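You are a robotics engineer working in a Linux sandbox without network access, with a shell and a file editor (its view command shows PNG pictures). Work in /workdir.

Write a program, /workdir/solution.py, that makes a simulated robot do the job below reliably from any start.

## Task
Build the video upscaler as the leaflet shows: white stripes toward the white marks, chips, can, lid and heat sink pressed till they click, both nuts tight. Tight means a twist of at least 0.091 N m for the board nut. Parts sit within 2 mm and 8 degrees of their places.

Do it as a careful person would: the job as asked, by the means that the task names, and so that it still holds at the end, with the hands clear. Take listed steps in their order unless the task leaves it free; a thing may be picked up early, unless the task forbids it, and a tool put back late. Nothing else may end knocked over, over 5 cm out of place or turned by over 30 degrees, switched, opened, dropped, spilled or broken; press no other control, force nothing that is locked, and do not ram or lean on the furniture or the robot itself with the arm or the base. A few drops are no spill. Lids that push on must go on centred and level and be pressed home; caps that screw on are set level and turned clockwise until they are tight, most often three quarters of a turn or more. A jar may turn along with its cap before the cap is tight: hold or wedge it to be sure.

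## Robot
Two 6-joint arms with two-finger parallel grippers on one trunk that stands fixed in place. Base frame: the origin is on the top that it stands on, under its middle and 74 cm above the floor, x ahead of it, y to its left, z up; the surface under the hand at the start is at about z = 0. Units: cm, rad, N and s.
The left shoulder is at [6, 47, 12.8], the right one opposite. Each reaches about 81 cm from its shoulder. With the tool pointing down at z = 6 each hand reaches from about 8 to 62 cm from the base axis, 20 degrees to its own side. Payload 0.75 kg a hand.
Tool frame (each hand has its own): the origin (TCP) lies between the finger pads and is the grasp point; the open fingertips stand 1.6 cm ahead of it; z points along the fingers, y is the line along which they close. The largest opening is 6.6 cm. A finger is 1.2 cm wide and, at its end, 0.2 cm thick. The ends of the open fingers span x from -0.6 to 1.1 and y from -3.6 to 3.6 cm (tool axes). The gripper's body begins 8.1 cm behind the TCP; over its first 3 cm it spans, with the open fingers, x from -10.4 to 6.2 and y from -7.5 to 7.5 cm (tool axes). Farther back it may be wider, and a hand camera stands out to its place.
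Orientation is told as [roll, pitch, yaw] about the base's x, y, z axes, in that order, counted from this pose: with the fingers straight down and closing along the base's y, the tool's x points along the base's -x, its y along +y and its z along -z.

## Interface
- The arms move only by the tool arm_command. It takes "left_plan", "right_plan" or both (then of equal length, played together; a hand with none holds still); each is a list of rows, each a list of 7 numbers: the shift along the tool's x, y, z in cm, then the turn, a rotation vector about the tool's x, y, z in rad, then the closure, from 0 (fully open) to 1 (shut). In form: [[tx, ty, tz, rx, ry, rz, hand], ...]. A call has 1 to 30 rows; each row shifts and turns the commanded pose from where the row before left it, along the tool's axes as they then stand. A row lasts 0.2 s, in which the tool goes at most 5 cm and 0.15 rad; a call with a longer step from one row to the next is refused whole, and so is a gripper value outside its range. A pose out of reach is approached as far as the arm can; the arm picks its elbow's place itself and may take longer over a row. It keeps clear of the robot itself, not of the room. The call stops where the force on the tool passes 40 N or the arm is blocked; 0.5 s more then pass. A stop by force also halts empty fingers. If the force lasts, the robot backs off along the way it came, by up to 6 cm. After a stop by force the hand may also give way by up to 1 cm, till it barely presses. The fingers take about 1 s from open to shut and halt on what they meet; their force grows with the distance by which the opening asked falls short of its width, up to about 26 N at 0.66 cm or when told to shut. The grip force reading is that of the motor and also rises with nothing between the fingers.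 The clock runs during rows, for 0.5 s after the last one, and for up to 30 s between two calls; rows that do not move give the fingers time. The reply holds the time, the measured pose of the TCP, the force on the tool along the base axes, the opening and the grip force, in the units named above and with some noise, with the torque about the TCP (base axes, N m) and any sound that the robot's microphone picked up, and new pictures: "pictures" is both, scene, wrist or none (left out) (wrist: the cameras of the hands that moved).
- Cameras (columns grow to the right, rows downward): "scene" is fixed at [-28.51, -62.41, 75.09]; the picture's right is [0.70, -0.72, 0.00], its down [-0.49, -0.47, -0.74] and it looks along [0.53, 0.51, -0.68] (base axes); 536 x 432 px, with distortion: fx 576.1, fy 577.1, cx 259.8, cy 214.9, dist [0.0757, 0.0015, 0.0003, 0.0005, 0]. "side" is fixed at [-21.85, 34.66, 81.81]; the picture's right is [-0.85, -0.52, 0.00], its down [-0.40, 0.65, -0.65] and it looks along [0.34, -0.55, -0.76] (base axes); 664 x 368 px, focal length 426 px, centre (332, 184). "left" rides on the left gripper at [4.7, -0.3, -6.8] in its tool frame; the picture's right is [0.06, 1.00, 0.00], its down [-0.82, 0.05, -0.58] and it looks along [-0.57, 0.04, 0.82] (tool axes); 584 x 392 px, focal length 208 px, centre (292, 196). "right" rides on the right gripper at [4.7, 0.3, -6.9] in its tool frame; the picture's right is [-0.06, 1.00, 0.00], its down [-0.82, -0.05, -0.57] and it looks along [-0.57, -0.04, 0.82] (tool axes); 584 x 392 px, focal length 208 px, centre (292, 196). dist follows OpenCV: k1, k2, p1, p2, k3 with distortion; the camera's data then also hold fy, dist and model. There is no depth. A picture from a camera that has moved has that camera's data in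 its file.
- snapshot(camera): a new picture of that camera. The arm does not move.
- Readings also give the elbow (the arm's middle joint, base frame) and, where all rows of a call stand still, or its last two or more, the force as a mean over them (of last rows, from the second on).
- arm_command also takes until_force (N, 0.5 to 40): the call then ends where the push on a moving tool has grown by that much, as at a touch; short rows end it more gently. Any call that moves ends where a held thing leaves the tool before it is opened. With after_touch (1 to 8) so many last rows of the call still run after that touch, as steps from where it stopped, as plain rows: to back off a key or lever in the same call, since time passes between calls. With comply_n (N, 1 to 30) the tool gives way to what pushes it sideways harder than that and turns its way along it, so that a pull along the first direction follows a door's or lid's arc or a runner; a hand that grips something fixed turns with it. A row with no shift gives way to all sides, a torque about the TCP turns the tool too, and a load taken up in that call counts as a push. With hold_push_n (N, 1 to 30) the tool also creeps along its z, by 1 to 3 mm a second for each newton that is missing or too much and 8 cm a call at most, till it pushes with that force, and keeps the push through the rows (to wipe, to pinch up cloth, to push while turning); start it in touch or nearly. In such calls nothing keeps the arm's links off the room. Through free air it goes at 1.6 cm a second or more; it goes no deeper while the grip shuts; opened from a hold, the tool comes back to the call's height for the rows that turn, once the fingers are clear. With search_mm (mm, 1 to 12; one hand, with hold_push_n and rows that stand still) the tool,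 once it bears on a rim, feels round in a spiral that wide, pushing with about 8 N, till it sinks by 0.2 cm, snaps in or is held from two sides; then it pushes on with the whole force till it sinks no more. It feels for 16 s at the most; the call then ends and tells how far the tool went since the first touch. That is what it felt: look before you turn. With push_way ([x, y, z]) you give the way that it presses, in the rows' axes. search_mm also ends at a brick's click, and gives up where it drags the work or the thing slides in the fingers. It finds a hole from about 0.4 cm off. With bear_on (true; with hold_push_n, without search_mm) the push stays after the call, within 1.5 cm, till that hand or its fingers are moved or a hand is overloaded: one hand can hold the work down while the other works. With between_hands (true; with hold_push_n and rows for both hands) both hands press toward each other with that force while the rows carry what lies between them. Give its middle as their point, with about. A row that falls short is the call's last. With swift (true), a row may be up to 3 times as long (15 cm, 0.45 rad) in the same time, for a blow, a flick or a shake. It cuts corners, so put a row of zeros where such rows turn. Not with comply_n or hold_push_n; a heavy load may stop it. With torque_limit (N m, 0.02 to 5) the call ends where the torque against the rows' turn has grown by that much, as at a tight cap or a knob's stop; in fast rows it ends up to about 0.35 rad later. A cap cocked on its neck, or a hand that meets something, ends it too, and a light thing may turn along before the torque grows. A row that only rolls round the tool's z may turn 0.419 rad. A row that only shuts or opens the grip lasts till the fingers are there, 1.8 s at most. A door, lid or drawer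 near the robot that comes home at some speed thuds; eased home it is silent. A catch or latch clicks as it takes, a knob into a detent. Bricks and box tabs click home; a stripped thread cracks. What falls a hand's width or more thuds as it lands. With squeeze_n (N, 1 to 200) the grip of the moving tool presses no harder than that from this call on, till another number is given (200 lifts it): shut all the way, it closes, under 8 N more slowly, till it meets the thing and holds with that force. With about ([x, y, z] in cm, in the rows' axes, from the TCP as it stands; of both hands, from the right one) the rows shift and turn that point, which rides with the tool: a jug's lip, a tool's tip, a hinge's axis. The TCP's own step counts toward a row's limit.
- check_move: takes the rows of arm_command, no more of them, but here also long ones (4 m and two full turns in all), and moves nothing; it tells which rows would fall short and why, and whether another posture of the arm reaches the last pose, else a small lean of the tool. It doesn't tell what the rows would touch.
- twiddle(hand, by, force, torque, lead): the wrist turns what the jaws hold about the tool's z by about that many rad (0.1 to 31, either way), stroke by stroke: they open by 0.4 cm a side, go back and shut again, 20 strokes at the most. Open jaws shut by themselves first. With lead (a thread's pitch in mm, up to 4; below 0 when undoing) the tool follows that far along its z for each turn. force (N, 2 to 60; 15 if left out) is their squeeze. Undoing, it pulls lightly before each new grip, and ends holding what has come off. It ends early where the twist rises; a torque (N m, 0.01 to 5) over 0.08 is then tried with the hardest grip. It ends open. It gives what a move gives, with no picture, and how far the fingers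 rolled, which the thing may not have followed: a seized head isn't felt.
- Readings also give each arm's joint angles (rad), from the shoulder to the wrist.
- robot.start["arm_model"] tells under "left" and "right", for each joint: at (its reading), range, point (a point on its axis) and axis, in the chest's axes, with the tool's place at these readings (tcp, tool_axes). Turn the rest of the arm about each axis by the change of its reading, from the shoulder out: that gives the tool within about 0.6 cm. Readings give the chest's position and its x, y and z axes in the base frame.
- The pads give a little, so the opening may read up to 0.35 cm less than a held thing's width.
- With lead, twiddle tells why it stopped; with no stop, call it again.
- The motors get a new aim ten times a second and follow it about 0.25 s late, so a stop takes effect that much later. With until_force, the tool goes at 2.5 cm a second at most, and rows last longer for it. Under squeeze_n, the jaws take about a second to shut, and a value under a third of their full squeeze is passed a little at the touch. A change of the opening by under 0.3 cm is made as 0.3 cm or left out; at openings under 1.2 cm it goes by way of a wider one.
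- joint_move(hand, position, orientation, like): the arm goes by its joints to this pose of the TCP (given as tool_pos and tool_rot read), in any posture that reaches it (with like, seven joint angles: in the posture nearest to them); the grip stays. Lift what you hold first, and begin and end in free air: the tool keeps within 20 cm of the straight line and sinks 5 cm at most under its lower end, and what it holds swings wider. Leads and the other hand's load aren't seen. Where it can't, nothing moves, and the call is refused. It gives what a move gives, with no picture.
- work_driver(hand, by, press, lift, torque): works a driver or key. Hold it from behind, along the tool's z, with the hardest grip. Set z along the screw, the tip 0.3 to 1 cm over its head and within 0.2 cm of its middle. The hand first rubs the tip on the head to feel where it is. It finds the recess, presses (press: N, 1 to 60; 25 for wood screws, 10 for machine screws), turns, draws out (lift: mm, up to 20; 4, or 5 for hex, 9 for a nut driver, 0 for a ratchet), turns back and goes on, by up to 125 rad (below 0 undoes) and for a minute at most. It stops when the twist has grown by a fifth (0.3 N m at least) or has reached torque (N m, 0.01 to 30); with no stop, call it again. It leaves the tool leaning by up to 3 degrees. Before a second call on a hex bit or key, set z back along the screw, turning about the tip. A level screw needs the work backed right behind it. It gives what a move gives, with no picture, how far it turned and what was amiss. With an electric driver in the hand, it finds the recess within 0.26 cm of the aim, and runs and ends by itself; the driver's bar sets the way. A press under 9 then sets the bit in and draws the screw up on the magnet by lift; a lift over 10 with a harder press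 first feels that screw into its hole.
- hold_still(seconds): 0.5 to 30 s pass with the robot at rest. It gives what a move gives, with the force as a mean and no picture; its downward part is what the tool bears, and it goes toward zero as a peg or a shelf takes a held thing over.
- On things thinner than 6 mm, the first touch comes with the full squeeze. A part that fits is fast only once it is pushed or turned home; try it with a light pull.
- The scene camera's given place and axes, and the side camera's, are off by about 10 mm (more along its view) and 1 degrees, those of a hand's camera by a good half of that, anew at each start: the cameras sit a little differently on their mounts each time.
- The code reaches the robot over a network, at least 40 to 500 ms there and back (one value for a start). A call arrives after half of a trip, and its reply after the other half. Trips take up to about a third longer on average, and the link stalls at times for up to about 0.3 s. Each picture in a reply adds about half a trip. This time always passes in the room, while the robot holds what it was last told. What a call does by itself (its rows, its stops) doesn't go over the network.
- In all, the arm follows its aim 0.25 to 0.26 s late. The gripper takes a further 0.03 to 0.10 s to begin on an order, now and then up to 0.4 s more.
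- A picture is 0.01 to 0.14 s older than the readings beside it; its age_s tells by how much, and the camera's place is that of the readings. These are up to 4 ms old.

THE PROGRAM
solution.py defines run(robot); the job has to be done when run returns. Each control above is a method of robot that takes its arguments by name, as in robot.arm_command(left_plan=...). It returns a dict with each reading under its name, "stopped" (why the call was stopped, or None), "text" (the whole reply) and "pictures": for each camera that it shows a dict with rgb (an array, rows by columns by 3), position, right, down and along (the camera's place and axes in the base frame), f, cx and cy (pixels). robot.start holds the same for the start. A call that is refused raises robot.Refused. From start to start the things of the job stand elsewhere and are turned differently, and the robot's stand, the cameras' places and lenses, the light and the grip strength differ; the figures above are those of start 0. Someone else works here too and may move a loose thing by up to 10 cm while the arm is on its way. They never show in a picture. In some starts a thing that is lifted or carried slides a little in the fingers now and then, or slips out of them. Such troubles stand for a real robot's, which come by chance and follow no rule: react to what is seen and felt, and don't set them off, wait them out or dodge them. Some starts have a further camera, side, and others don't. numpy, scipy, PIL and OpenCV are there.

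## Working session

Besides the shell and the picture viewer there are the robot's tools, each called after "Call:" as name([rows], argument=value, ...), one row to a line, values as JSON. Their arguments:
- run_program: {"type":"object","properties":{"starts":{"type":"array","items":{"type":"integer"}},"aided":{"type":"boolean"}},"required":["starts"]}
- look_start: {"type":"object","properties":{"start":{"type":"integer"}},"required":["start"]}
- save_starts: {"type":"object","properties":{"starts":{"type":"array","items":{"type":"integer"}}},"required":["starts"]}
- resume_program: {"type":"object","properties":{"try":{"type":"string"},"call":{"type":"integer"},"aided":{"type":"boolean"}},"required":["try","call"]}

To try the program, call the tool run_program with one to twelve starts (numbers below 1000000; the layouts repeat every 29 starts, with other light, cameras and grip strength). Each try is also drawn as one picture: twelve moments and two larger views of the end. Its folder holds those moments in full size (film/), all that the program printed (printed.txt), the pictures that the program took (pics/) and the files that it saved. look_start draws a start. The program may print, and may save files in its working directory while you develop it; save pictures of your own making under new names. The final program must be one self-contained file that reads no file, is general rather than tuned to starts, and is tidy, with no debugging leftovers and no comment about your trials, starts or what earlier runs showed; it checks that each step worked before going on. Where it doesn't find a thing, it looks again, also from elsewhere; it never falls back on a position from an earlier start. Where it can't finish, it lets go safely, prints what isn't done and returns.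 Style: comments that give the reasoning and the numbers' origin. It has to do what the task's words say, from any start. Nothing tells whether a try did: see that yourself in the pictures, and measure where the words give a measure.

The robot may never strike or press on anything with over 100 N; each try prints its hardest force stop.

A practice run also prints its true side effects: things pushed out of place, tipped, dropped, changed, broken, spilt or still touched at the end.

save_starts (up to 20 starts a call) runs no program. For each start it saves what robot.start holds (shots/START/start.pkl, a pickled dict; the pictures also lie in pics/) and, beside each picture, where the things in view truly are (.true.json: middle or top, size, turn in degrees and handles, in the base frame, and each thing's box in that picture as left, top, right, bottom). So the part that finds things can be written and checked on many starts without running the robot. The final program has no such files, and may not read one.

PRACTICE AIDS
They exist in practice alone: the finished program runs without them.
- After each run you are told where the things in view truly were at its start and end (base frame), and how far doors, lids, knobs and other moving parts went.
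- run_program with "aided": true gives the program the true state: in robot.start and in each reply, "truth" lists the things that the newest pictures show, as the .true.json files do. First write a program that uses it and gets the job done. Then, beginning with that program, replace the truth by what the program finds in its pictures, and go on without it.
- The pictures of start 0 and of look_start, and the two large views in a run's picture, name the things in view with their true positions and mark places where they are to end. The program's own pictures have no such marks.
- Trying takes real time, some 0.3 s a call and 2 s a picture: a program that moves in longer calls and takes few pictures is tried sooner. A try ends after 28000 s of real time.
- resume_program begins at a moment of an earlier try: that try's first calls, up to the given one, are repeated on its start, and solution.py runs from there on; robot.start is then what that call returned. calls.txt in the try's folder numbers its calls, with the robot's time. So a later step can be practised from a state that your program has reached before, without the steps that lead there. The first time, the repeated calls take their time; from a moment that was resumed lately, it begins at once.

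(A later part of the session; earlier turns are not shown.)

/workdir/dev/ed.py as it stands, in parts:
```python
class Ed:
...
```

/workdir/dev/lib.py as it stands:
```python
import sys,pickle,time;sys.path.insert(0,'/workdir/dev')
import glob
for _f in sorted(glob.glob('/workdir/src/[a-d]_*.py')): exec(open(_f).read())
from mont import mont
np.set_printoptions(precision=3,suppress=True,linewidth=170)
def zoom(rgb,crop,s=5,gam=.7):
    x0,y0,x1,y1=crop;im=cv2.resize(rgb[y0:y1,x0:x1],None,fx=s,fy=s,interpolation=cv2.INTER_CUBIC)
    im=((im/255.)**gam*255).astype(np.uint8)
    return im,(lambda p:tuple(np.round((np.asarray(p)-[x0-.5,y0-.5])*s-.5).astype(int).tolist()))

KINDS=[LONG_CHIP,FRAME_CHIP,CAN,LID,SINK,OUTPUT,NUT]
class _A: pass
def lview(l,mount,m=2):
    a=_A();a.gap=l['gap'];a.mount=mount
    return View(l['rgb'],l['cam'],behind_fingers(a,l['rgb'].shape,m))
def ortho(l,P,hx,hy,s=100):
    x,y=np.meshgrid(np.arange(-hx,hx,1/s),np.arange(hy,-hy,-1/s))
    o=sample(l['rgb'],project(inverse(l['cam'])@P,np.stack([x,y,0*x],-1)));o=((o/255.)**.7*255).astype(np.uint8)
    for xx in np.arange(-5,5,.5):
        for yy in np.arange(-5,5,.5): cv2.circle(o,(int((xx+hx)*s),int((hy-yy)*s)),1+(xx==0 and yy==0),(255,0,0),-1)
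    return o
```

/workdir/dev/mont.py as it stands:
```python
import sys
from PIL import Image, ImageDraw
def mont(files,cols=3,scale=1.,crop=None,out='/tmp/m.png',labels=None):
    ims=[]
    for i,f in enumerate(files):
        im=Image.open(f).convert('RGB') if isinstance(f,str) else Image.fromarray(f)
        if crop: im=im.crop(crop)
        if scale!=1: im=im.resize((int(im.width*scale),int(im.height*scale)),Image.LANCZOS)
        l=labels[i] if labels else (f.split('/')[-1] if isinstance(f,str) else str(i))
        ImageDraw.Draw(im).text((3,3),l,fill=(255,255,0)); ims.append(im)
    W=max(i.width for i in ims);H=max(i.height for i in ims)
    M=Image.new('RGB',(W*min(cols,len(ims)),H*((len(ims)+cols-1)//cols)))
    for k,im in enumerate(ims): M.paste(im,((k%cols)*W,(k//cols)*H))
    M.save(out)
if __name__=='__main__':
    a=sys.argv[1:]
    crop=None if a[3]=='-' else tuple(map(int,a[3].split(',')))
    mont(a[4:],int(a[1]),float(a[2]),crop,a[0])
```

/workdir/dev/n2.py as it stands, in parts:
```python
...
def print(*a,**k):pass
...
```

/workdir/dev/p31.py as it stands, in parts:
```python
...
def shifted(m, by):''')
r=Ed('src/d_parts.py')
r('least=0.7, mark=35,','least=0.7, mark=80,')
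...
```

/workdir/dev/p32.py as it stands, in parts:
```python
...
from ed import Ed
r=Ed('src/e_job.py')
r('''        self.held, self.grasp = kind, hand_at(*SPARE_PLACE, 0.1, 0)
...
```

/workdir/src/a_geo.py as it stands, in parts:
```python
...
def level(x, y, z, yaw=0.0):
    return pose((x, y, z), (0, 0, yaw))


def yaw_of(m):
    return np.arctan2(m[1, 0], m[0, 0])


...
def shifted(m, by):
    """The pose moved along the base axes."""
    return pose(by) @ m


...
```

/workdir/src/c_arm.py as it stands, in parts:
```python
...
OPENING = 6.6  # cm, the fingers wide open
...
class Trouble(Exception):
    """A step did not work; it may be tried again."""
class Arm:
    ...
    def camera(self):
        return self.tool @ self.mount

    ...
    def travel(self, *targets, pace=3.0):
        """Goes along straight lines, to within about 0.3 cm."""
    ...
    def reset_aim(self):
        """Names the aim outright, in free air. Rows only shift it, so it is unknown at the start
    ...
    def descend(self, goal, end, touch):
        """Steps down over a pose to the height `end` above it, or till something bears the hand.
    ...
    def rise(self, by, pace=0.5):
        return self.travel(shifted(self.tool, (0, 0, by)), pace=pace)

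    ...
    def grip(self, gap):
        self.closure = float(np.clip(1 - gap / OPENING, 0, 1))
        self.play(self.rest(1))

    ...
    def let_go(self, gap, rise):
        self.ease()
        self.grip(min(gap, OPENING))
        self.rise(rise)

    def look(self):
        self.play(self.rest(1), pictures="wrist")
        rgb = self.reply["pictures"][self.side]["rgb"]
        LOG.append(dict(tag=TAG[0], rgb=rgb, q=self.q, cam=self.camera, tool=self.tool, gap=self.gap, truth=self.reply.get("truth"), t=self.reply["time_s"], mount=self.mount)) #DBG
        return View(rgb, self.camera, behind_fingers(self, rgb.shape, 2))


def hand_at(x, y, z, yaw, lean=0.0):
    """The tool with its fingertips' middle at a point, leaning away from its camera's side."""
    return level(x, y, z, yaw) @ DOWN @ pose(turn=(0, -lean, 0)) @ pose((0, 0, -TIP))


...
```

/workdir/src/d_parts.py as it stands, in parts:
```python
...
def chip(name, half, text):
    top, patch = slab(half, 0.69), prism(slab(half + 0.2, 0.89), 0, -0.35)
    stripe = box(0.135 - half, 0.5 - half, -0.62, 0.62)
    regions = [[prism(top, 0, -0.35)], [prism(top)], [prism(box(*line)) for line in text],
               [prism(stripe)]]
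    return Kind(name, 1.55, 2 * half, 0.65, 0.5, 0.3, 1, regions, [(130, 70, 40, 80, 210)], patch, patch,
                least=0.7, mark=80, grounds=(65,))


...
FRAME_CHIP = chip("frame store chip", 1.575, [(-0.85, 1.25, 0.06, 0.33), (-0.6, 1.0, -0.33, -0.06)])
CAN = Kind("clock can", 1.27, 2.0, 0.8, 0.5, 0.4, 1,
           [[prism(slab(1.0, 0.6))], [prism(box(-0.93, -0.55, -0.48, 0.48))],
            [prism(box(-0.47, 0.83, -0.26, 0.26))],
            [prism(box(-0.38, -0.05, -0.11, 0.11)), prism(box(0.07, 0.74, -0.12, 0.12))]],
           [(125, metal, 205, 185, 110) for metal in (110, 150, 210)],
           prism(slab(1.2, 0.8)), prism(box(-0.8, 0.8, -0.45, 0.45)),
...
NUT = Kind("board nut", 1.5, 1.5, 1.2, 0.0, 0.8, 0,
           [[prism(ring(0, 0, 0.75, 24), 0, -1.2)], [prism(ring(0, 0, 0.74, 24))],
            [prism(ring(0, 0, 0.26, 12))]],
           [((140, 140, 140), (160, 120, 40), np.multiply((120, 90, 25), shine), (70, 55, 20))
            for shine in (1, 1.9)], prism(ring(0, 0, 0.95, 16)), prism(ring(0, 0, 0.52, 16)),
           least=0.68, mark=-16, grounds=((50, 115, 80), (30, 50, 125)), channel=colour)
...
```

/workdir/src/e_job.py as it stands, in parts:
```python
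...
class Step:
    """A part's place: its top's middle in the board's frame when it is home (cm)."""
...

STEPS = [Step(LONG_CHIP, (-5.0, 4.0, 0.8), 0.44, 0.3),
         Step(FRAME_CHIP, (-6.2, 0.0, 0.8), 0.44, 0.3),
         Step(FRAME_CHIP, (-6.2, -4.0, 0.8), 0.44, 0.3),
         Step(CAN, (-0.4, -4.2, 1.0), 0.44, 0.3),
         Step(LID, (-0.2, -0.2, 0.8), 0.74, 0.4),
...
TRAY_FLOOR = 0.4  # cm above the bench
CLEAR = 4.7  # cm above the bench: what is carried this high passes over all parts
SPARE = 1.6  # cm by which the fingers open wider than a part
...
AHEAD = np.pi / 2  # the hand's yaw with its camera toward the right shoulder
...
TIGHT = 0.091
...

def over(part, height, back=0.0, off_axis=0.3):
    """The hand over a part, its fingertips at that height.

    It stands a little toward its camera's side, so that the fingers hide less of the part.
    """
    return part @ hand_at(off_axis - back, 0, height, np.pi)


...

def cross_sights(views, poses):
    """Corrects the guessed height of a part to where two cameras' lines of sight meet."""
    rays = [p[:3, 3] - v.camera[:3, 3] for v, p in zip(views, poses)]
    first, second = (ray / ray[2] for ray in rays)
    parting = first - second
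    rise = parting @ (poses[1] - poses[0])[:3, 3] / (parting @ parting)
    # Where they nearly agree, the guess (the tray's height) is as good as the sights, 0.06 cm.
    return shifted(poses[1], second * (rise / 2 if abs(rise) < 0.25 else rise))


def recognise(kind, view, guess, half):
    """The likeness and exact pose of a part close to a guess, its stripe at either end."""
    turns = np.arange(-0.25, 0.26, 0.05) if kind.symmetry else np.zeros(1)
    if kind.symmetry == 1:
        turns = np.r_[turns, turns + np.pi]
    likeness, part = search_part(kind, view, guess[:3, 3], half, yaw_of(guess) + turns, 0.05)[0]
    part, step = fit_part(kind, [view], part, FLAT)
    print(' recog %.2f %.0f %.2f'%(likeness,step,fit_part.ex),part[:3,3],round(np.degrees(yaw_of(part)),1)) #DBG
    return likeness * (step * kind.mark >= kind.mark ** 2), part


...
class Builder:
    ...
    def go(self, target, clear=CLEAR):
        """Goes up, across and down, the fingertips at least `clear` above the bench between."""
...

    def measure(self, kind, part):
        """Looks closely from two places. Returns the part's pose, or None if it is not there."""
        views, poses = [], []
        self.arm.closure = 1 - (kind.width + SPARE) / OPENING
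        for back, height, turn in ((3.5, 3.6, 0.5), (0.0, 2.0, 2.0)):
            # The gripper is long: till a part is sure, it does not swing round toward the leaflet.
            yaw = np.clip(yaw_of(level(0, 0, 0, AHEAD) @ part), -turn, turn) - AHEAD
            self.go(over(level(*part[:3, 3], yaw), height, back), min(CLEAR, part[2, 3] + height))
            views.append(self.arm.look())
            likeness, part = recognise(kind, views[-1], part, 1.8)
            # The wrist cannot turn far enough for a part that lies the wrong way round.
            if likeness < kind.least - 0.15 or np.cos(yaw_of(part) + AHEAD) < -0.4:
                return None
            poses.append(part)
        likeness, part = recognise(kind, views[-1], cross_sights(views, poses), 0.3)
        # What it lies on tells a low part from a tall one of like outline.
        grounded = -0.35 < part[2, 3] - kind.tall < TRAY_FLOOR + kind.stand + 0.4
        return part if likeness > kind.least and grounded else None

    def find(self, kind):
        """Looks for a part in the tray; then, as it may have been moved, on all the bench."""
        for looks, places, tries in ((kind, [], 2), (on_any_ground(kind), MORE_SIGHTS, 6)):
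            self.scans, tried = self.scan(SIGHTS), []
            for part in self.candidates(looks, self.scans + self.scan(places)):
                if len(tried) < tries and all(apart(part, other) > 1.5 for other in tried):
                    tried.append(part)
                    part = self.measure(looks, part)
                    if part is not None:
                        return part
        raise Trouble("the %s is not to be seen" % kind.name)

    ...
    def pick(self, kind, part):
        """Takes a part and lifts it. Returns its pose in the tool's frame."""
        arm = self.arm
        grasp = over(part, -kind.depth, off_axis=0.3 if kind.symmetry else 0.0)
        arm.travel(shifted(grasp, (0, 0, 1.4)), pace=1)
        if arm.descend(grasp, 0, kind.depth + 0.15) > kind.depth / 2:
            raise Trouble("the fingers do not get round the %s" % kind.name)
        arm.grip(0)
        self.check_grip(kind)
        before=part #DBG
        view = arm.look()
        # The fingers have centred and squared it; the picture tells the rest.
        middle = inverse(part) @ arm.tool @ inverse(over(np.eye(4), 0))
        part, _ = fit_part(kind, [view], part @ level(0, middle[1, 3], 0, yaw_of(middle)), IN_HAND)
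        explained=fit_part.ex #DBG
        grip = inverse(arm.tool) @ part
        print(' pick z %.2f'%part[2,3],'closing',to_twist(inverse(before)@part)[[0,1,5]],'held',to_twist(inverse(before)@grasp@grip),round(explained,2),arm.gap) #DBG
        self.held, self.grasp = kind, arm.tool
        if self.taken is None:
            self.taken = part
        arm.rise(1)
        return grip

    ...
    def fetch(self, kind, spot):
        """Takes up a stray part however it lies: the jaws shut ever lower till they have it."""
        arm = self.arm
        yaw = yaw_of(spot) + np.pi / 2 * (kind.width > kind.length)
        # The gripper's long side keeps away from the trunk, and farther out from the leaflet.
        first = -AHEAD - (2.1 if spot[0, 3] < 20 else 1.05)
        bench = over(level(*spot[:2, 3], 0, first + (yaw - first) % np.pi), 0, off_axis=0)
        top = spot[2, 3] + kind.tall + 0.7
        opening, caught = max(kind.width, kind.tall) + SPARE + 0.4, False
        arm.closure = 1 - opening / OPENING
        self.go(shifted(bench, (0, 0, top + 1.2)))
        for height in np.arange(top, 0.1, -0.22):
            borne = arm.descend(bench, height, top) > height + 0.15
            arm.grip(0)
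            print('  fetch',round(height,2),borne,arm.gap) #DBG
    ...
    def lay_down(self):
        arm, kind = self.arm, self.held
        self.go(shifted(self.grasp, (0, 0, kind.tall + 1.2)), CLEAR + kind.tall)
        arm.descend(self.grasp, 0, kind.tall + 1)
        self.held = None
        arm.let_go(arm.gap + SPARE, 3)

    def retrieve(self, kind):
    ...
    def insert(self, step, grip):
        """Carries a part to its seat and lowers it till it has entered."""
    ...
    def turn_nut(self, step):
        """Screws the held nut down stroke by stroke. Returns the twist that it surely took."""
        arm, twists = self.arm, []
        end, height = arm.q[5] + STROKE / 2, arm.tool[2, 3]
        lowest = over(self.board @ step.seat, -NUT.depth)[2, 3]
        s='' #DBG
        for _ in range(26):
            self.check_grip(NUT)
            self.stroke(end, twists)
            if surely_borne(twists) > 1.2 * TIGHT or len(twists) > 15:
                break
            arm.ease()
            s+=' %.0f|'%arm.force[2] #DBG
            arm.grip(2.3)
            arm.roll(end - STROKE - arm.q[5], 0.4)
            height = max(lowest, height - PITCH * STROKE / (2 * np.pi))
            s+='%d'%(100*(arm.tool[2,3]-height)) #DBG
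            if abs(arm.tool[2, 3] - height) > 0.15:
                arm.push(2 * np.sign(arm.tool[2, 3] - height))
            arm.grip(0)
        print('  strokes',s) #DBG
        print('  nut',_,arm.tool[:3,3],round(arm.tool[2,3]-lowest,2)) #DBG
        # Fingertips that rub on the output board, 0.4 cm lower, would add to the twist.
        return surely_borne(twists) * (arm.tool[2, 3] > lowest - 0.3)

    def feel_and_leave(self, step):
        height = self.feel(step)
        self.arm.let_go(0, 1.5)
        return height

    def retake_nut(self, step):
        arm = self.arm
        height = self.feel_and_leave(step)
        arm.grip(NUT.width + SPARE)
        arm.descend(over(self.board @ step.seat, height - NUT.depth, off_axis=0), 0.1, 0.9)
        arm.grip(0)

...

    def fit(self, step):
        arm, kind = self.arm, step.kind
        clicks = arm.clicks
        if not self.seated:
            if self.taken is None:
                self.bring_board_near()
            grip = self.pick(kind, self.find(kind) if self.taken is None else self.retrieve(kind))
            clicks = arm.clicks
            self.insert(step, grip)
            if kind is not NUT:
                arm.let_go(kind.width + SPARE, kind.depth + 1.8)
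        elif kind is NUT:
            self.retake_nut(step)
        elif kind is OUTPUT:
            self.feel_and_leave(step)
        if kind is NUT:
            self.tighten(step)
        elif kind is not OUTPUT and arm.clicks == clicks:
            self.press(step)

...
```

```bash
cd /workdir && python3 - <<'E'
import glob,re
for f in sorted(glob.glob('runs/02[57]*/dbg.txt')+glob.glob('runs/032*/dbg.txt')):
    T=open(f).read().split('\n')
    for i,l in enumerate(T):
        if 'has slid in the fingers' in l:
            d=[x for x in T[i:i+6] if x.startswith('  down')]
            sl=float(T[i-1].split('[')[1].split()[0])
            print(f[5:17],l[13:19],'est dz %.2f'%(sl/.54),' '.join(re.findall(r'\(.*?\)',d[0])[-4:]) if d else None)
E
grep -A3 'Trouble: the board nut is not in the fingers' runs/032_start121/dbg.txt | cut -c1-200; python3 - <<'E'
T=open('/workdir/runs/032_start134/dbg.txt').read().split('\n')
i=[k for k,l in enumerate(T) if '== shield' in l][0]
for l in T[i:i+75]:
    if l[:6] in(' recog',' cand ','Troubl',' pick ') or l.startswith('  down'): print(l[:150] if l[2]!='d' else l[:9]+l[-70:])
E
```

```text
025_start100 frame  est dz 0.29 (1 5 20|8) (1 7 18|8) (1 9 16|13) (0 10 15|20)
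025_start102 board  est dz 0.23 (3 2 42|2) (5 2 26|6) (4 2 26|12) (5 5 21|20)
025_start116 heat s est dz 0.14 (2 1 18|6) (2 1 17|7) (1 3 17|12) (1 4 10|16)
025_start117 board  est dz 0.29 (-1 1 41|3) (-2 2 41|13) (0 6 38|13) (3 2 31|16)
027_start100 board  est dz -0.36 (0 -7 18|2) (-1 1 4|2) (-1 1 -2|9) (-1 4 -3|17)
027_start117 long s est dz 0.21 (2 3 18|5) (0 8 12|6) (0 8 8|13) (0 9 9|17)
027_start117 frame  est dz 0.17 (-2 1 18|6) (-2 6 16|8) (-2 7 13|13) (-1 11 11|19)
027_start120 clock  est dz 0.18 (-4 1 38|7) (-4 2 38|8) (-4 3 34|9) (-2 5 31|16)
027_start121 frame  est dz 0.36 (-4 -6 37|2) (-2 -4 28|6) (-2 -3 25|7) (0 2 20|17)
027_start121 frame  est dz 0.28 (3 -3 28|2) (4 -3 23|6) (3 -2 11|13) (3 -1 11|15)
027_start121 board  est dz 0.10 (2 0 35|2) (2 -1 26|2) (4 0 13|2) (3 4 8|14)
027_start121 board  est dz 0.16 (-10 -5 9|2) (-11 5 0|5) (-11 6 -1|11) (-7 6 -5|18)
032_start117 board  est dz 0.17 (-1 4 45|2) (-3 2 32|2) (-3 4 30|11) (-3 5 28|14)
032_start121 frame  est dz 0.18 (6 -9 20|0) (6 -10 12|6) (5 -7 11|12) (5 -6 10|15)
032_start128 shield est dz 0.13 (-4 4 21|2) (-5 5 18|8) (-4 1 9|12) (-4 1 7|19)
032_start128 board  est dz 0.11 (-2 -2 35|3) (-5 0 13|2) (-5 0 10|11) (-3 2 8|17)
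032_start129 frame  est dz 0.29 None
032_start130 frame  est dz 0.30 None
032_start132 board  est dz 0.16 (-1 -5 45|2) (7 2 24|2) (8 1 19|6) (8 4 19|16)
032_start134 shield est dz 0.18 (-1 7 38|4) (-2 8 30|6) (-1 6 24|6) (-1 2 11|14)
032_start134 shield est dz 0.19 (0 5 48|5) (0 3 42|7) (-1 2 31|5) (1 2 28|18)
Trouble: the board nut is not in the fingers
  TRUTH 1371.4 [('upscal', [17.0, 1.5, 1.7], -93.0, 0), ('board ', [21.0, -5.5, 3.0], -99.0, 0), ('board ', [12.2, -5.1, 3.4], 93.0, 0)]
  reset [ 0.017  0.142  0.023  0.007 -0.002  0.002] None
  board 34 [-0.249 -0.122 -0.004 -0.003  0.002 -0.021]
 cand shield lid 0.81 [  7.2 -23.8] -90 | 0.76 [  7.2 -23.9] -90 | 0.37 [  6.  -22.9] -90 | 0.34 [  8.2 -22.8] -81 | 0.33 [  7.1 -21.9] -90
 recog 0.49 -98 0.76 [  7.145 -23.893   1.2  ] -88.3
 recog 0.80 -71 0.79 [  7.164 -23.885   1.2  ] -88.4
 recog 0.81 -71 0.79 [  7.163 -23.89    1.211] -88.4
  down 12(2 1 48|2) (0 -2 35|2) (0 1 24|2) (1 1 13|3) (1 -4 -1|2) [-3.  2. -0.]
 pick z 1.21 closing [-0.01   0.032  0.001] held [-0.08   0.005  0.133 -0.002  0.002  0.001] 0.9 2.94
Trouble: the shield lid has slid in the fingers
  down 163 50|2) (-1 7 38|4) (-2 8 30|6) (-1 6 24|6) (-1 2 11|14) [-3. -3. -0.]
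 cand shield lid 0.84 [  7.2 -23.7] -90 | 0.82 [  7.2 -23.8] -90 | 0.37 [  5.9 -22.8] -81 | 0.36 [  8.3 -22.8] -90 | 0.33 [  8.4 -24.7] -81
 recog 0.47 -94 0.78 [  7.191 -23.778   1.2  ] -88.3
 recog 0.80 -63 0.82 [  7.171 -23.789   1.2  ] -88.1
 recog 0.82 -64 0.82 [  7.172 -23.782   1.183] -88.1
  down 123) (-6 4 37|2) (0 7 30|2) (1 5 12|2) (-1 6 8|2) (1 4 -11|2) [2. 0. 5.]
 pick z 1.18 closing [ 0.007  0.029 -0.006] held [-0.022  0.007  0.184 -0.003  0.002  0.001] 0.9 2.94
Trouble: the shield lid has slid in the fingers
  down 16(0 5 52|7) (0 5 48|5) (0 3 42|7) (-1 2 31|5) (1 2 28|18) [-5.  3.  2.]
 cand shield lid 0.81 [  7.1 -23.7] -90 | 0.79 [  7.2 -23.8] -90 | 0.39 [  5.9 -22.9] -81 | 0.35 [  8.3 -22.8] -90 | 0.33 [  8.3 -22.7] -90
 recog 0.62 -57 0.36 [  5.463 -22.225   1.2  ] -88.9
 recog 0.88 -71 0.91 [  5.454 -21.244   1.2  ] -89.1
 recog 0.03 -8 0.15 [  5.796 -23.093   3.933] -104.4
 recog 0.41 -56 0.28 [  6.62  -21.217   1.2  ] -88.7
 recog 0.85 -62 0.83 [  5.436 -21.227   1.2  ] -89.0
 recog 0.75 -50 0.63 [  5.384 -20.917   0.499] -89.0
  down 3 3  (-3 12 143|2) (-7 7 130|2) (-7 7 128|8) (-8 9 128|17) [-5. -0. -2.]
Trouble: the fingers do not get round the shield lid
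 cand shield lid 0.87 [  4.7 -21.2] -90 | 0.35 [  4.7 -23.2] -90 | 0.33 [  5.9 -22.1] -81 | 0.33 [  5.8 -20.2] -90
 recog 0.55 -105 0.83 [  4.696 -21.192   1.2  ] -88.7
 recog 0.80 -69 0.84 [  4.708 -21.215   1.2  ] -88.7
 recog 0.82 -69 0.84 [  4.71  -21.2     1.166] -88.6
  down 9 ) (-1 4 69|3) (0 6 68|2) (1 5 61|6) (1 5 60|14) (1 7 60|19) [1. 1. 4.]
Trouble: the fingers do not get round the shield lid
 cand shield lid 0.76 [  3.9 -21.1] -90 | 0.34 [  5. -20.] -81 | 0.31 [  4.  -23.1] -90
 recog 0.54 -102 0.80 [  3.997 -21.087   1.2  ] -88.4
 recog 0.81 -67 0.82 [  3.996 -21.111   1.2  ] -88.4
 recog 0.83 -67 0.83 [  3.998 -21.094   1.163] -88.5
  down 8 1 -2 80|2) (1 -3 75|1) (0 2 61|2) (0 3 59|9) (1 4 58|14) [-1.  1. -2.]
Trouble: the fingers do not get round the shield lid
 cand shield lid 0.77 [  3.3 -21.1] -90 | 0.52 [  3.3 -20.9] -90 | 0.33 [  4.4 -20.1] -90 | 0.33 [  3.3 -23.1] -90 | 0.31 [  4.4 -22. ] -90
 recog 0.55 -104 0.83 [  3.248 -21.042   1.2  ] -88.1
 recog 0.79 -68 0.82 [  3.287 -21.076   1.2  ] -88.3
 recog 0.81 -68 0.82 [  3.289 -21.054   1.15 ] -88.3
  down 8 5 90|2) (-2 2 80|1) (-3 3 69|2) (-3 1 60|5) (-3 1 59|15) [-5. -5. -2.]
Trouble: the fingers do not get round the shield lid
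 cand shield lid 0.76 [  2.5 -20.9] -90 | 0.32 [  3.7 -21.9] -90 | 0.31 [  2.6 -23. ] -90 | 0.30 [  3.6 -19.9] -81
 recog 0.55 -102 0.82 [  2.525 -21.017   1.2  ] -87.8
 recog 0.82 -74 0.85 [  2.537 -21.012   1.2  ] -87.6
 recog 0.83 -74 0.85 [  2.536 -21.016   1.209] -87.6
  down 9 6|2) (0 4 63|3) (-4 -4 55|5) (-3 -3 54|14) (-3 -1 54|20) [-4.  1.  3.]
Trouble: the fingers do not get round the shield lid
 cand shield lid 0.83 [  1.8 -20.8] -90 | 0.36 [  1.8 -20.6] -90 | 0.36 [  3.  -21.8] -90 | 0.33 [  1.8 -22.8] -90 | 0.31 [  2.9 -19.8] -90
 recog 0.57 -103 0.84 [  1.769 -20.831   1.2  ] -87.9
 recog 0.82 -74 0.84 [  1.815 -20.82    1.2  ] -87.5
 recog 0.83 -74 0.84 [  1.815 -20.827   1.217] -87.5
  down 9 4) (-7 -1 61|2) (-7 -3 59|2) (0 -1 55|10) (0 0 52|17) [ -2.  -4. -12.]
Trouble: the fingers do not get round the shield lid
```

```bash
cd /workdir && cat > dev/h3.py <<'E'
import glob,re,sys,numpy as np,collections
D=collections.defaultdict(list)
for f in sorted(sum((glob.glob('runs/%s*/dbg.txt'%p) for p in sys.argv[1:]),[])):
    T=open(f).read().split('\n');k=None
    for i,l in enumerate(T):
        if l.startswith('== '): k=l[3:8].replace('long ','chip').replace('frame','chip')
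        if l.startswith(' pick'): hz=float(l.split('held [')[1].split()[2])
        if l.startswith('  in hand') and T[i+1].startswith('  down'):
            s=[tuple(map(float,re.split('[ |]',x))) for x in re.findall(r'\((.*?)\)',T[i+1])]
            c=[x for x in s if x[3]>5.5]
            fe=[x for x in T[i+2:i+9] if x.startswith('  down')]
            h2=[tuple(map(float,re.split('[ |]',x))) for x in re.findall(r'\((.*?)\)',fe[0])][-1][2] if fe else np.nan
            D[k].append((hz*100,c[0][2] if c else np.nan,s[-1][2],h2))
for k,v in D.items():
    v=np.array(v);print(k,len(v))
    for lo,hi in ((-20,2),(2,7),(7,12),(12,17),(17,22),(22,50)):
        w=v[(v[:,0]>=lo)&(v[:,0]<hi)]
        if len(w): print('   held',lo,hi,len(w),'touch',np.nanpercentile(w[:,1],[0,50,100]),'stop',np.percentile(w[:,2],[0,50,100]),'feel',np.nanpercentile(w[:,3],[0,50,100]))
E
python3 dev/h3.py 025 027 032 2>/dev/null
```

```text
chip 105
   held -20 2 16 touch [ 1. 14. 19.] stop [ 1. 13. 19.] feel [ 0. 13. 20.]
   held 2 7 31 touch [ 5. 11. 29.] stop [ 4. 11. 21.] feel [ 1. 10. 21.]
   held 7 12 29 touch [ 4.  12.5 21. ] stop [ 4. 12. 21.] feel [ 6. 14. 21.]
   held 12 17 15 touch [ 9. 15. 27.] stop [ 9. 15. 24.] feel [ 8. 16. 24.]
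   held 17 22 12 touch [14.  18.5 26. ] stop [12.  18.5 26. ] feel [ 7.  14.5 19. ]
   held 22 50 2 touch [15.  20.5 26. ] stop [14. 20. 26.] feel [ 7.  11.5 16. ]
clock 36
   held -20 2 4 touch [10. 12. 36.] stop [10. 11. 34.] feel [12.  16.5 21. ]
   held 2 7 8 touch [ 6. 11. 12.] stop [ 5.  9. 11.] feel [ 4.   8.5 18. ]
   held 7 12 13 touch [ 4. 10. 27.] stop [ 3.  8. 27.] feel [-3. 11. 21.]
   held 12 17 6 touch [ 7.  10.5 31. ] stop [ 6.   8.5 11. ] feel [11. 14. 22.]
   held 17 22 1 touch [29. 29. 29.] stop [29. 29. 29.] feel [33. 33. 33.]
   held 22 50 4 touch [12. 15. 30.] stop [10.  15.5 30. ] feel [ 8. 14. 41.]
shiel 33
   held -20 2 5 touch [13.  17.5 60. ] stop [12. 15. 19.] feel [ 9. 14. 21.]
   held 2 7 7 touch [ 9. 15. 18.] stop [ 6. 14. 16.] feel [ 8. 19. 26.]
   held 7 12 13 touch [ 7. 15. 63.] stop [ 4. 15. 64.] feel [ 4. 15. 24.]
   held 12 17 2 touch [ 8. 12. 16.] stop [ 7. 11. 15.] feel [11.  11.5 12. ]
   held 17 22 5 touch [12. 15. 70.] stop [12. 14. 70.] feel [11. 16. 25.]
   held 22 50 1 touch [19. 19. 19.] stop [19. 19. 19.] feel [21. 21. 21.]
heat  34
   held -20 2 7 touch [  7.   9. 134.] stop [ 7.  8. 13.] feel [ 5.  7. 16.]
   held 2 7 6 touch [  9.  11. 137.] stop [ 8.  9. 11.] feel [ 7. 15. 20.]
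   held 7 12 9 touch [ 4.  9. 17.] stop [ 3.  6. 16.] feel [ 5. 10. 17.]
   held 12 17 2 touch [5. 6. 7.] stop [4.  5.5 7. ] feel [7. 8. 9.]
   held 17 22 10 touch [  7.   9. 137.] stop [  6.   9. 133.] feel [ 9. 14. 20.]
outpu 37
   held -20 2 6 touch [-4. -1. 71.] stop [-7. -2. 71.] feel [-15.    0.5   4. ]
   held 2 7 11 touch [-4.  1. 78.] stop [-4.  0. 75.] feel [-9.  0.  5.]
   held 7 12 13 touch [-7.  1. 74.] stop [-7.  0. 72.] feel [-9. -3.  4.]
   held 12 17 5 touch [-3.  -1.5  3. ] stop [-6. -5.  0.] feel [-2. -1.  5.]
   held 17 22 2 touch [1. 1. 1.] stop [-3.  -1.5  0. ] feel [-7.  -2.5  2. ]
board 63
   held -20 2 4 touch [43.  51.5 53. ] stop [43. 51. 52.] feel [nan nan nan]
   held 2 7 16 touch [44. 52. 58.] stop [44. 52. 57.] feel [nan nan nan]
   held 7 12 27 touch [43. 50. 66.] stop [43. 50. 65.] feel [51. 51. 51.]
   held 12 17 11 touch [43. 50. 57.] stop [42. 49. 56.] feel [-5. -5. -5.]
   held 17 22 4 touch [48. 52. 56.] stop [48. 52. 56.] feel [nan nan nan]
   held 22 50 1 touch [53. 53. 53.] stop [53. 53. 53.] feel [nan nan nan]
```

```bash
cd /workdir && cat > dev/v9.py <<'E'
exec(open('dev/lib.py').read())
LOG=pickle.load(open('runs/032_start133/log.pkl','rb'))[0]
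L=[l for l in LOG if l['tag'] in('frame store chip','clock can') and l['tool'][2,3]<7.2]
print([(i,l['tag'][:3],round(l['t']),l['gap']) for i,l in enumerate(L)])
ims=[zoom(L[i]['rgb'],(192,100,392,270),3)[0] for i in (1,3,4,11,13,14)]
cv2.imwrite('m.png',np.vstack([np.hstack(ims[i:i+3]) for i in (0,3)])[...,::-1])
E
python3 dev/v9.py
```

```text
[(0, 'fra', 178, 3.1), (1, 'fra', 180, 3.1), (2, 'fra', 194, 1.44), (3, 'fra', 200, 1.44), (4, 'fra', 220, 3.13), (5, 'fra', 266, 3.1), (6, 'fra', 269, 3.1), (7, 'fra', 283, 1.48), (8, 'fra', 288, 1.48), (9, 'fra', 309, 3.2), (10, 'clo', 358, 2.92), (11, 'clo', 361, 2.92), (12, 'clo', 374, 1.15), (13, 'clo', 379, 1.15), (14, 'clo', 400, 2.84)]
```

View /workdir/m.png

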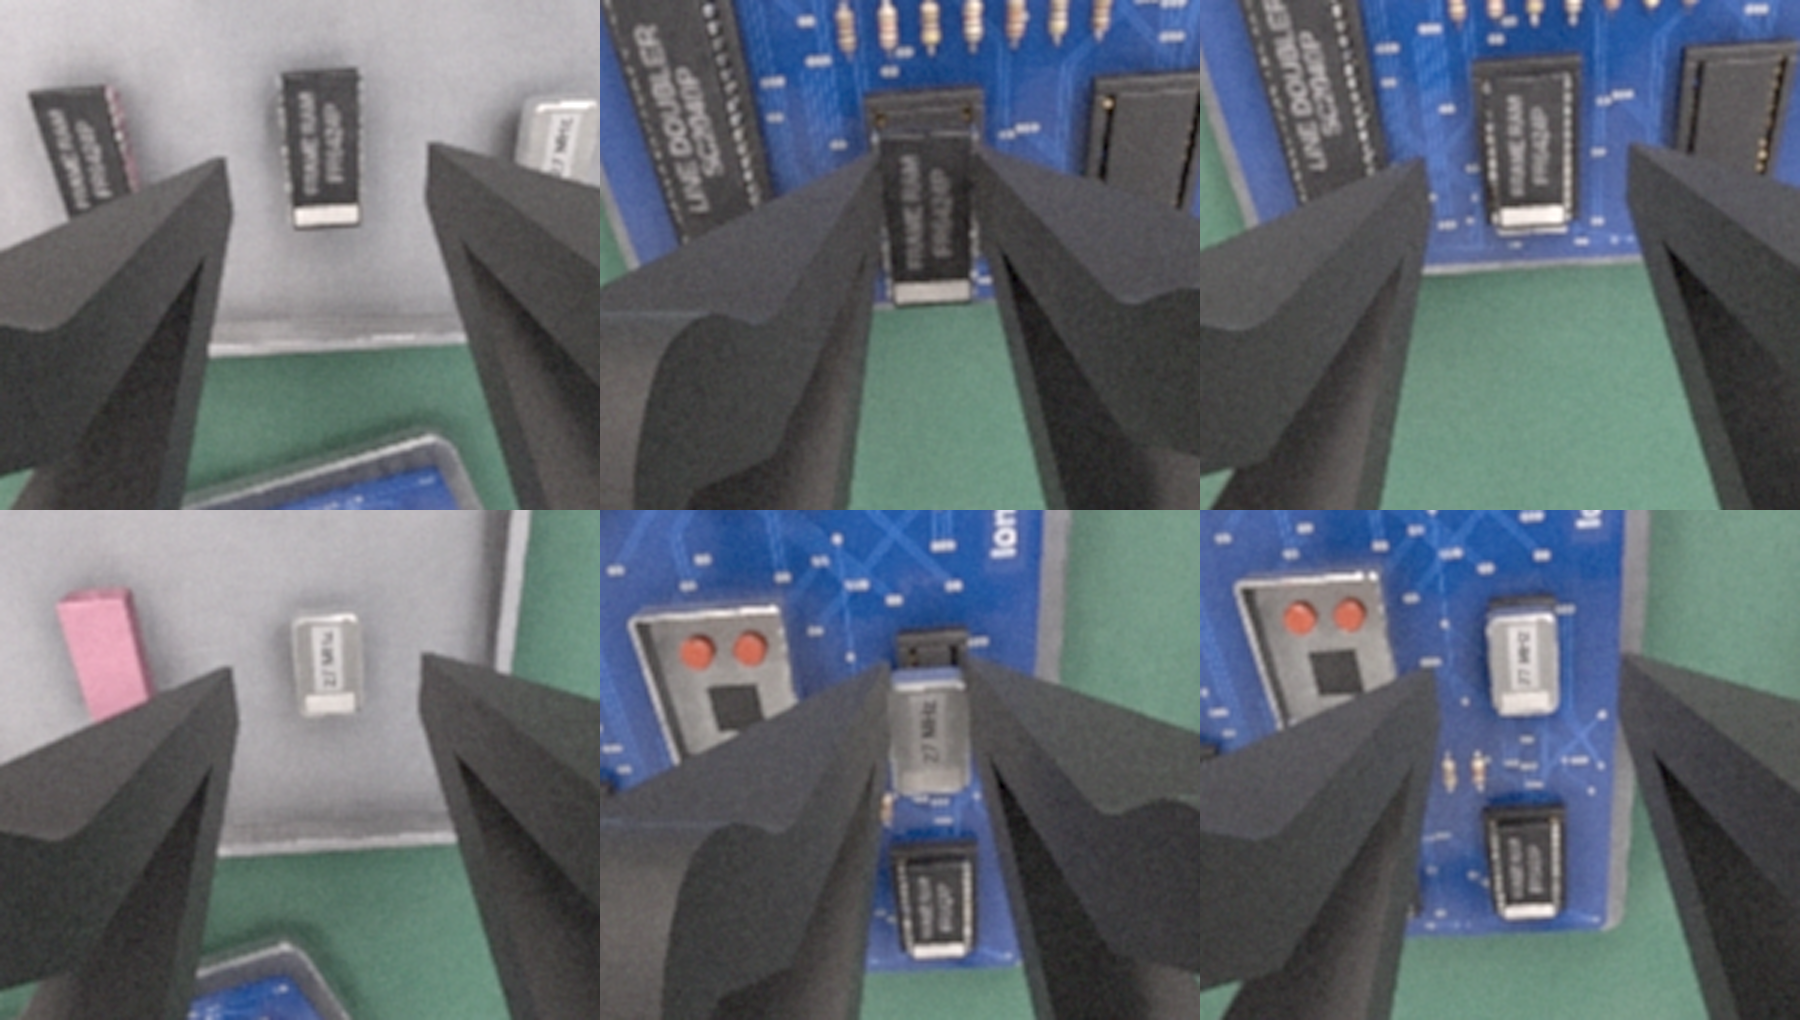

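```bash
cd /workdir && python3 - <<'E'
import glob,re
for f in sorted(glob.glob('runs/02[57]*/dbg.txt')+glob.glob('runs/032*/dbg.txt')):
    T=open(f).read().split('\n')
    for i,l in enumerate(T):
        if l.startswith('== '): k=l[3:8]
        if l.startswith(' pick'): pk=l
        if l.startswith('  in hand') and T[i+1].startswith('  down') and k in('clock','shiel','heat ','outpu'):
            s=re.findall(r'\((.*?)\)',T[i+1]);h=float(re.split('[ |]',s[-1])[2])
            if h>(15 if k=='clock' else 30): print(f[5:17],k,pk[6:12],pk.split('held')[1][:22],l[9:26],s[-5:],T[i+1][-16:])
E
python3 - <<'E'
T=open('/workdir/runs/032_start117/dbg.txt').read().split('\n')
i=[k for k,l in enumerate(T) if 'not in the fingers' in l][0]
for l in T[i-32:i-14]: print(l[:110])
E
grep -h strokes runs/032_start1{00,21,28,31}/dbg.txt | cut -c1-200
```

```text
025_start100 heat  z 2.55  [ 0.028 -0.036  0.209  [ 0.006 -0.021 - ['4 1 153|1', '5 4 140|2', '5 3 137|7', '5 -1 133|11', '5 -1 133|14'] [-10.   2.  -0.]
025_start115 shiel z 1.21  [-0.092  0.006  0.172  [ 0.    -0.001   ['-5 12 74|2', '-5 19 75|2', '-4 19 70|8', '-6 23 70|11', '-6 22 70|10'] [-19.   5.  -3.]
025_start117 outpu z 1.86  [-0.018  0.005 -0.032  [ 0.004 -0.003 - ['0 23 78|0', '0 17 71|9', '1 16 71|10', '1 16 71|10', '1 15 71|10'] [-15.  -1.  -0.]
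027_start103 clock z 1.76  [-0.146  0.004  0.182  [-0.005  0.002 - ['11 14 44|2', '11 10 30|2', '11 9 29|9', '11 9 29|12', '11 9 29|12'] 2) [-8. -0. -3.]
027_start120 outpu z 1.82  [-0.026  0.007  0.042  [ 0.017 -0.001 - ['1 6 75|0', '0 13 76|1', '3 22 72|2', '3 24 70|8', '3 23 70|12'] 2) [-6.  1. -6.]
027_start124 shiel z 1.23  [-0.086 -0.017  0.097  [-0.    -0.001 - ['4 13 76|0', '5 24 78|0', '3 33 75|2', '2 28 63|10', '1 26 64|8'] [-15.   3.  -4.]
027_start125 outpu z 1.92  [ 0.002 -0.001  0.115  [ 0.009 -0.002   ['1 7 85|1', '0 9 83|1', '1 6 74|10', '1 6 73|12', '1 4 72|13'] [-19.   6.  -9.]
027_start127 clock z 1.72  [-0.051 -0.001 -0.007  [-0.001 -0.006 - ['-1 17 45|1', '-2 22 44|1', '2 23 36|6', '2 23 35|9', '1 21 34|10'] [-10.  -2.  -1.]
032_start100 outpu z 1.89  [ 0.076 -0.035  0.044  [ 0.003 -0.002   ['-4 -1 84|1', '-11 1 78|8', '-12 3 78|9', '-13 6 76|10', '-15 6 75|13'] [ -8.   4. -10.]
032_start121 clock z 1.71  [-0.147 -0.005  0.225  [ 0.002 -0.003   ['13 1 44|1', '14 -3 31|2', '14 -4 30|7', '14 -4 30|8', '14 -4 30|9'] 9) [-9.  1. -2.]
032_start134 clock z 1.73  [-0.117  0.009  0.291  [-0.003  0.001 - ['2 -2 28|2', '2 -1 19|2', '2 -1 17|10', '2 -1 17|11', '2 0 18|12'] 2) [-5.  3. -3.]
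032_start136 clock z 1.71  [-0.012 -0.01   0.114  [ 0.001  0.    - ['-1 0 45|1', '4 5 36|0', '3 19 32|0', '3 23 30|1', '2 23 27|9'] 9) [-3.  2. -5.]
  down 12  (5 -1 155|2) (0 -1 139|2) (3 -12 115|2) (1 8 113|1) (-1 0 103|1) (-4 7 94|3) (-1 3 84|2) (-1 -3 63|
 pick z 1.88 closing [ 0.002  0.029 -0.   ] held [-0.054  0.026  0.106 -0.002 -0.002  0.001] 0.95 4.08
  board 19 [-0.001 -0.002 -0.001  0.001 -0.001  0.002]
  in hand [ 0.003 -0.003 -0.   ] 0.95 4.08
  down 20  (15 -26 199|1) (14 -23 176|0) (4 -3 164|1) (1 4 164|1) (-3 15 159|2) (-2 14 153|2) (-2 4 131|1) (-3
== board nut 702.5
 cand board nut 0.86 [ 20.5 -33.8] -90 | 0.86 [ 20.5 -33.8] -90 | 0.83 [ 21.1 -28.6] -90 | 0.81 [ 21.1 -28.6] 
 recog 0.86 -101 0.96 [ 20.563 -33.811   1.6  ] -90.0
 recog 0.92 -34 0.82 [ 20.572 -33.827   1.6  ] -90.0
 recog 0.92 -34 0.82 [ 20.573 -33.819   1.577] -90.0
  down 13  (-6 6 173|2) (-6 2 152|2) (0 4 138|2) (2 0 121|2) (6 -9 107|2) (3 -4 94|1) (-1 -14 74|1) (-1 -9 60|
 pick z 1.58 closing [-0.024  0.012  0.002] held [0.045 0.033 0.134 0.002 0.003 0.   ] 0.7 1.4
  board 28 [ 0.048 -0.012 -0.006  0.001 -0.002  0.   ]
  in hand [-0.002  0.005  0.   ] 0.86 1.4
  down 15  (19 -11 177|1) (15 -6 175|1) (-5 3 158|0) (-10 5 142|1) (-11 -2 133|1) (5 -8 134|1) (6 -12 106|0) (
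   EXTRA 912.3 None stopped in row 5 (right hand): the torque grew by the amount asked; the commanded pose is 
  creep 19 1.43 0.04 0.03 1.38
  creep 19 1.32 0.086 0.03 1.4
  strokes  1|3 -0|6 1|9 0|12 0|13 0|18 2|18 2|18 5|9 2|7 3|10 0|7 1|7 2|2 2|0 -0|-1
  strokes  4|1 0|0 -0|0 0|1 -0|5 1|5 -0|10 0|14 0|18 2|19 1|17 1|14 2|14 1|10 -0|9 1|6
  strokes  5|-2 5|-8 1|-11 -0|-8 4|-8 0|-7 0|-5 2|-6 0|-5 1|-2 2|-2 0|-1 1|-1 0|-4 0|-4 -0|-5
  strokes  3|-1 2|-3 -0|-4 -0|-2 -0|-1 2|-2 0|1 0|2 -0|6 0|11 0|15 2|14 2|13 0|10 1|7
  strokes  3|2 0|5 0|9 1|11 0|12 1|15 1|13 -0|14 0|13 0|10 0|5 -0|5 0|2 -0|5 -0|0 -0|2
  strokes  6|-4 1|-8 0|-6 1|-7 5|-5 0|-6 0|-3 1|0 1|0 0|-2 0|-3 0|-5 0|-8 0|-6 0|-7 0|-8
  strokes  3|5 0|10 0|9 1|10 1|16 4|16 0|12 2|12 1|11 -0|11 4|11 0|11 1|10 1|5 1|4 1|4
  strokes  5|6 -0|10 0|6 -0|8 -0|9 2|11 -0|12 -0|16 2|15 2|15 0|3 1|-3 1|-7 1|-8 -0|-11 0|-15
```

```bash
cd /workdir && cp -r src dev/src_032 && cat > dev/p33.py <<'E'
import sys;sys.path.insert(0,'dev')
from ed import Ed
r=Ed('src/e_job.py')
r('''def over(part, height, back=0.0, off_axis=0.3):
    """The hand over a part, its fingertips at that height.

    It stands a little toward its camera's side, so that the fingers hide less of the part.
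    """
    return part @ hand_at(off_axis - back, 0, height, np.pi)''','''def over(part, height, back=0.0):
    """The hand over a part with its fingertips at that height, and drawn back along the part."""
    return part @ hand_at(-back, 0, height, np.pi)''')
r('''over(part, -kind.depth, off_axis=0.3 if kind.symmetry else 0.0)
        arm.travel(shifted(grasp, (0, 0, 1.4)), pace=1)
        if arm.descend(grasp, 0, kind.depth + 0.15) > kind.depth / 2:
            raise Trouble("the fingers do not get round the %s" % kind.name)
''','''over(part, -kind.depth)
        for spare in (SPARE, 0.8, 0.45):  # a part that has been moved may lie close to a rim
            arm.travel(shifted(grasp, (0, 0, kind.depth + 1)), pace=1)
            arm.grip(kind.width + spare)
            if arm.descend(grasp, 0, kind.depth + 0.15) < 0.2:
                break
            arm.rise(0.8)
        else:
            raise Trouble("the fingers do not get round the %s" % kind.name)
''')
r(''', 0, off_axis=0)''',''', 0)''')
r('''height - NUT.depth, off_axis=0)''','''height - NUT.depth)''')
r('''            arm.let_go(arm.gap + SPARE, 3)
        arm.reset_aim()''','''            arm.let_go(arm.gap + SPARE * (arm.closure == 1), 3)
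        arm.reset_aim()''')
r('''0.8), 0.44, 0.3),
         Step(FRAME_CHIP, (-6.2, 0.0, 0.8), 0.44, 0.3),
         Step(FRAME_CHIP, (-6.2, -4.0, 0.8), 0.44, 0.3),
         Step(CAN, (-0.4, -4.2, 1.0), 0.44, 0.3),''','''0.8), 0.44, 0.33),
         Step(FRAME_CHIP, (-6.2, 0.0, 0.8), 0.44, 0.33),
         Step(FRAME_CHIP, (-6.2, -4.0, 0.8), 0.44, 0.33),
         Step(CAN, (-0.4, -4.2, 1.0), 0.32, 0.24),''')
s=open('src/e_job.py').read()
a=s.index('def cross_sights');b=s.index('def recognise')
s=s[:a]+'''def cross_sights(views, poses):
    """A part has been placed in two views at a guessed height. Returns the shift that takes the
    second pose to where the two lines of sight meet."""
    rays = [p[:3, 3] - v.camera[:3, 3] for v, p in zip(views, poses)]
    first, second = (ray / ray[2] for ray in rays)
    parting = first - second
    return second * (parting @ (poses[1] - poses[0])[:3, 3]) / (parting @ parting)


'''+s[b:]
a=s.index('    def measure(');b=s.index('    def find(self')
s=s[:a]+'''    def measure(self, kind, part):
        """Looks closely from two places. Returns the part's pose, or None if it is not there."""
        self.arm.closure = 1 - (kind.width + SPARE) / OPENING
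        for _ in range(3):
            views, poses = [], []
            for back, height, turn in ((3.2, 3.6, 0.5), (0.0, 2.0, 2.0)):
                # The gripper is long: till a part is sure, it does not swing toward the leaflet.
                yaw = np.clip(yaw_of(level(0, 0, 0, AHEAD) @ part), -turn, turn) - AHEAD
                sight = over(level(*part[:3, 3], yaw), height, back)
                self.go(sight, min(CLEAR, part[2, 3] + height))
                views.append(self.arm.look())
                likeness, part = recognise(kind, views[-1], part, 1.8)
                # The wrist cannot turn far enough for a part that lies the wrong way round.
                if likeness < kind.least - 0.15 or np.cos(yaw_of(part) + AHEAD) < -0.4:
                    return None
                poses.append(part)
            shift = cross_sights(views, poses)
            if abs(shift[2]) < 0.25:
                # The guess, a known floor, is then about as good as the sights: 0.06 cm.
                likeness, part = recognise(kind, views[-1], shifted(part, shift / 2), 0.3)
                return part if likeness > kind.least else None
            # It lies on another floor, or was moved between the looks.
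            floors = kind.tall + np.array([0, TRAY_FLOOR, TRAY_FLOOR + kind.stand])
            floor = floors[np.abs(floors - part[2, 3] - shift[2]).argmin()]
            part = shifted(part, shift / shift[2] * (floor - part[2, 3]))
        return None

'''+s[b:]
a=s.index('    def retake_nut(');b=s.index('    def fit(self')
s=s[:a]+'''    def retake_nut(self, step, height):
        arm = self.arm
        arm.grip(NUT.width + SPARE)
        arm.descend(over(self.board @ step.seat, height - NUT.depth), 0.1, 0.9)
        arm.grip(0)

    def tighten(self, step):
        arm = self.arm
        for margin in (1.2, 1.1, 1.05):
            twist = self.turn_nut(step)
            arm.grip(2.5)
            arm.rise(3.5)
            arm.reset_aim()
            height = self.feel_and_leave(step)
            print('  nut height',round(height,2),round(twist,3)) #DBG
            if height < 0.2 and twist > margin * TIGHT:
                return
            self.retake_nut(step, height)
        raise Trouble("the nut is not tight: it took %.3f N m" % twist)

'''+s[b:]
open('src/e_job.py','w').write(s)
r=Ed('src/e_job.py')
r('self.retake_nut(step)\n','self.retake_nut(step, self.feel_and_leave(step))\n')
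r('or len(twists) > 15:','or len(twists) > 5:')
r=Ed('src/d_parts.py')
r('0.65, 0.5, 0.3, 1, regions','0.65, 0.5, 0.42, 1, regions')
r('2.0, 0.8, 0.5, 0.4, 1,','2.0, 0.8, 0.5, 0.45, 1,')
E
python3 dev/p33.py && sh mk.sh dev/quiet.py && python3 -c "import solution"; grep -n off_axis src/*; cat runs/0{25,27,32}*/dbg.txt | awk '/^==/{k=$2} /^ pick/{print k,$3}' | python3 -c "
import sys,collections,numpy as np
D=collections.defaultdict(list)
for l in sys.stdin:
    a=l.split();D[a[0]].append(float(a[1]))
for k,v in D.items(): print(k,len(v),np.percentile(v,[0,5,50,95,100]).round(2))"
```

```text
long 37 [1.45 1.47 1.53 1.58 1.59]
frame 77 [1.48 1.49 1.55 1.6  1.62]
clock 38 [0.71 1.69 1.73 1.79 2.68]
shield 36 [1.16 1.17 1.21 1.27 1.28]
heat 34 [2.54 2.55 2.6  2.65 2.65]
output 33 [1.79 1.83 1.89 1.94 1.96]
board 78 [1.56 1.57 1.61 1.69 3.72]
```

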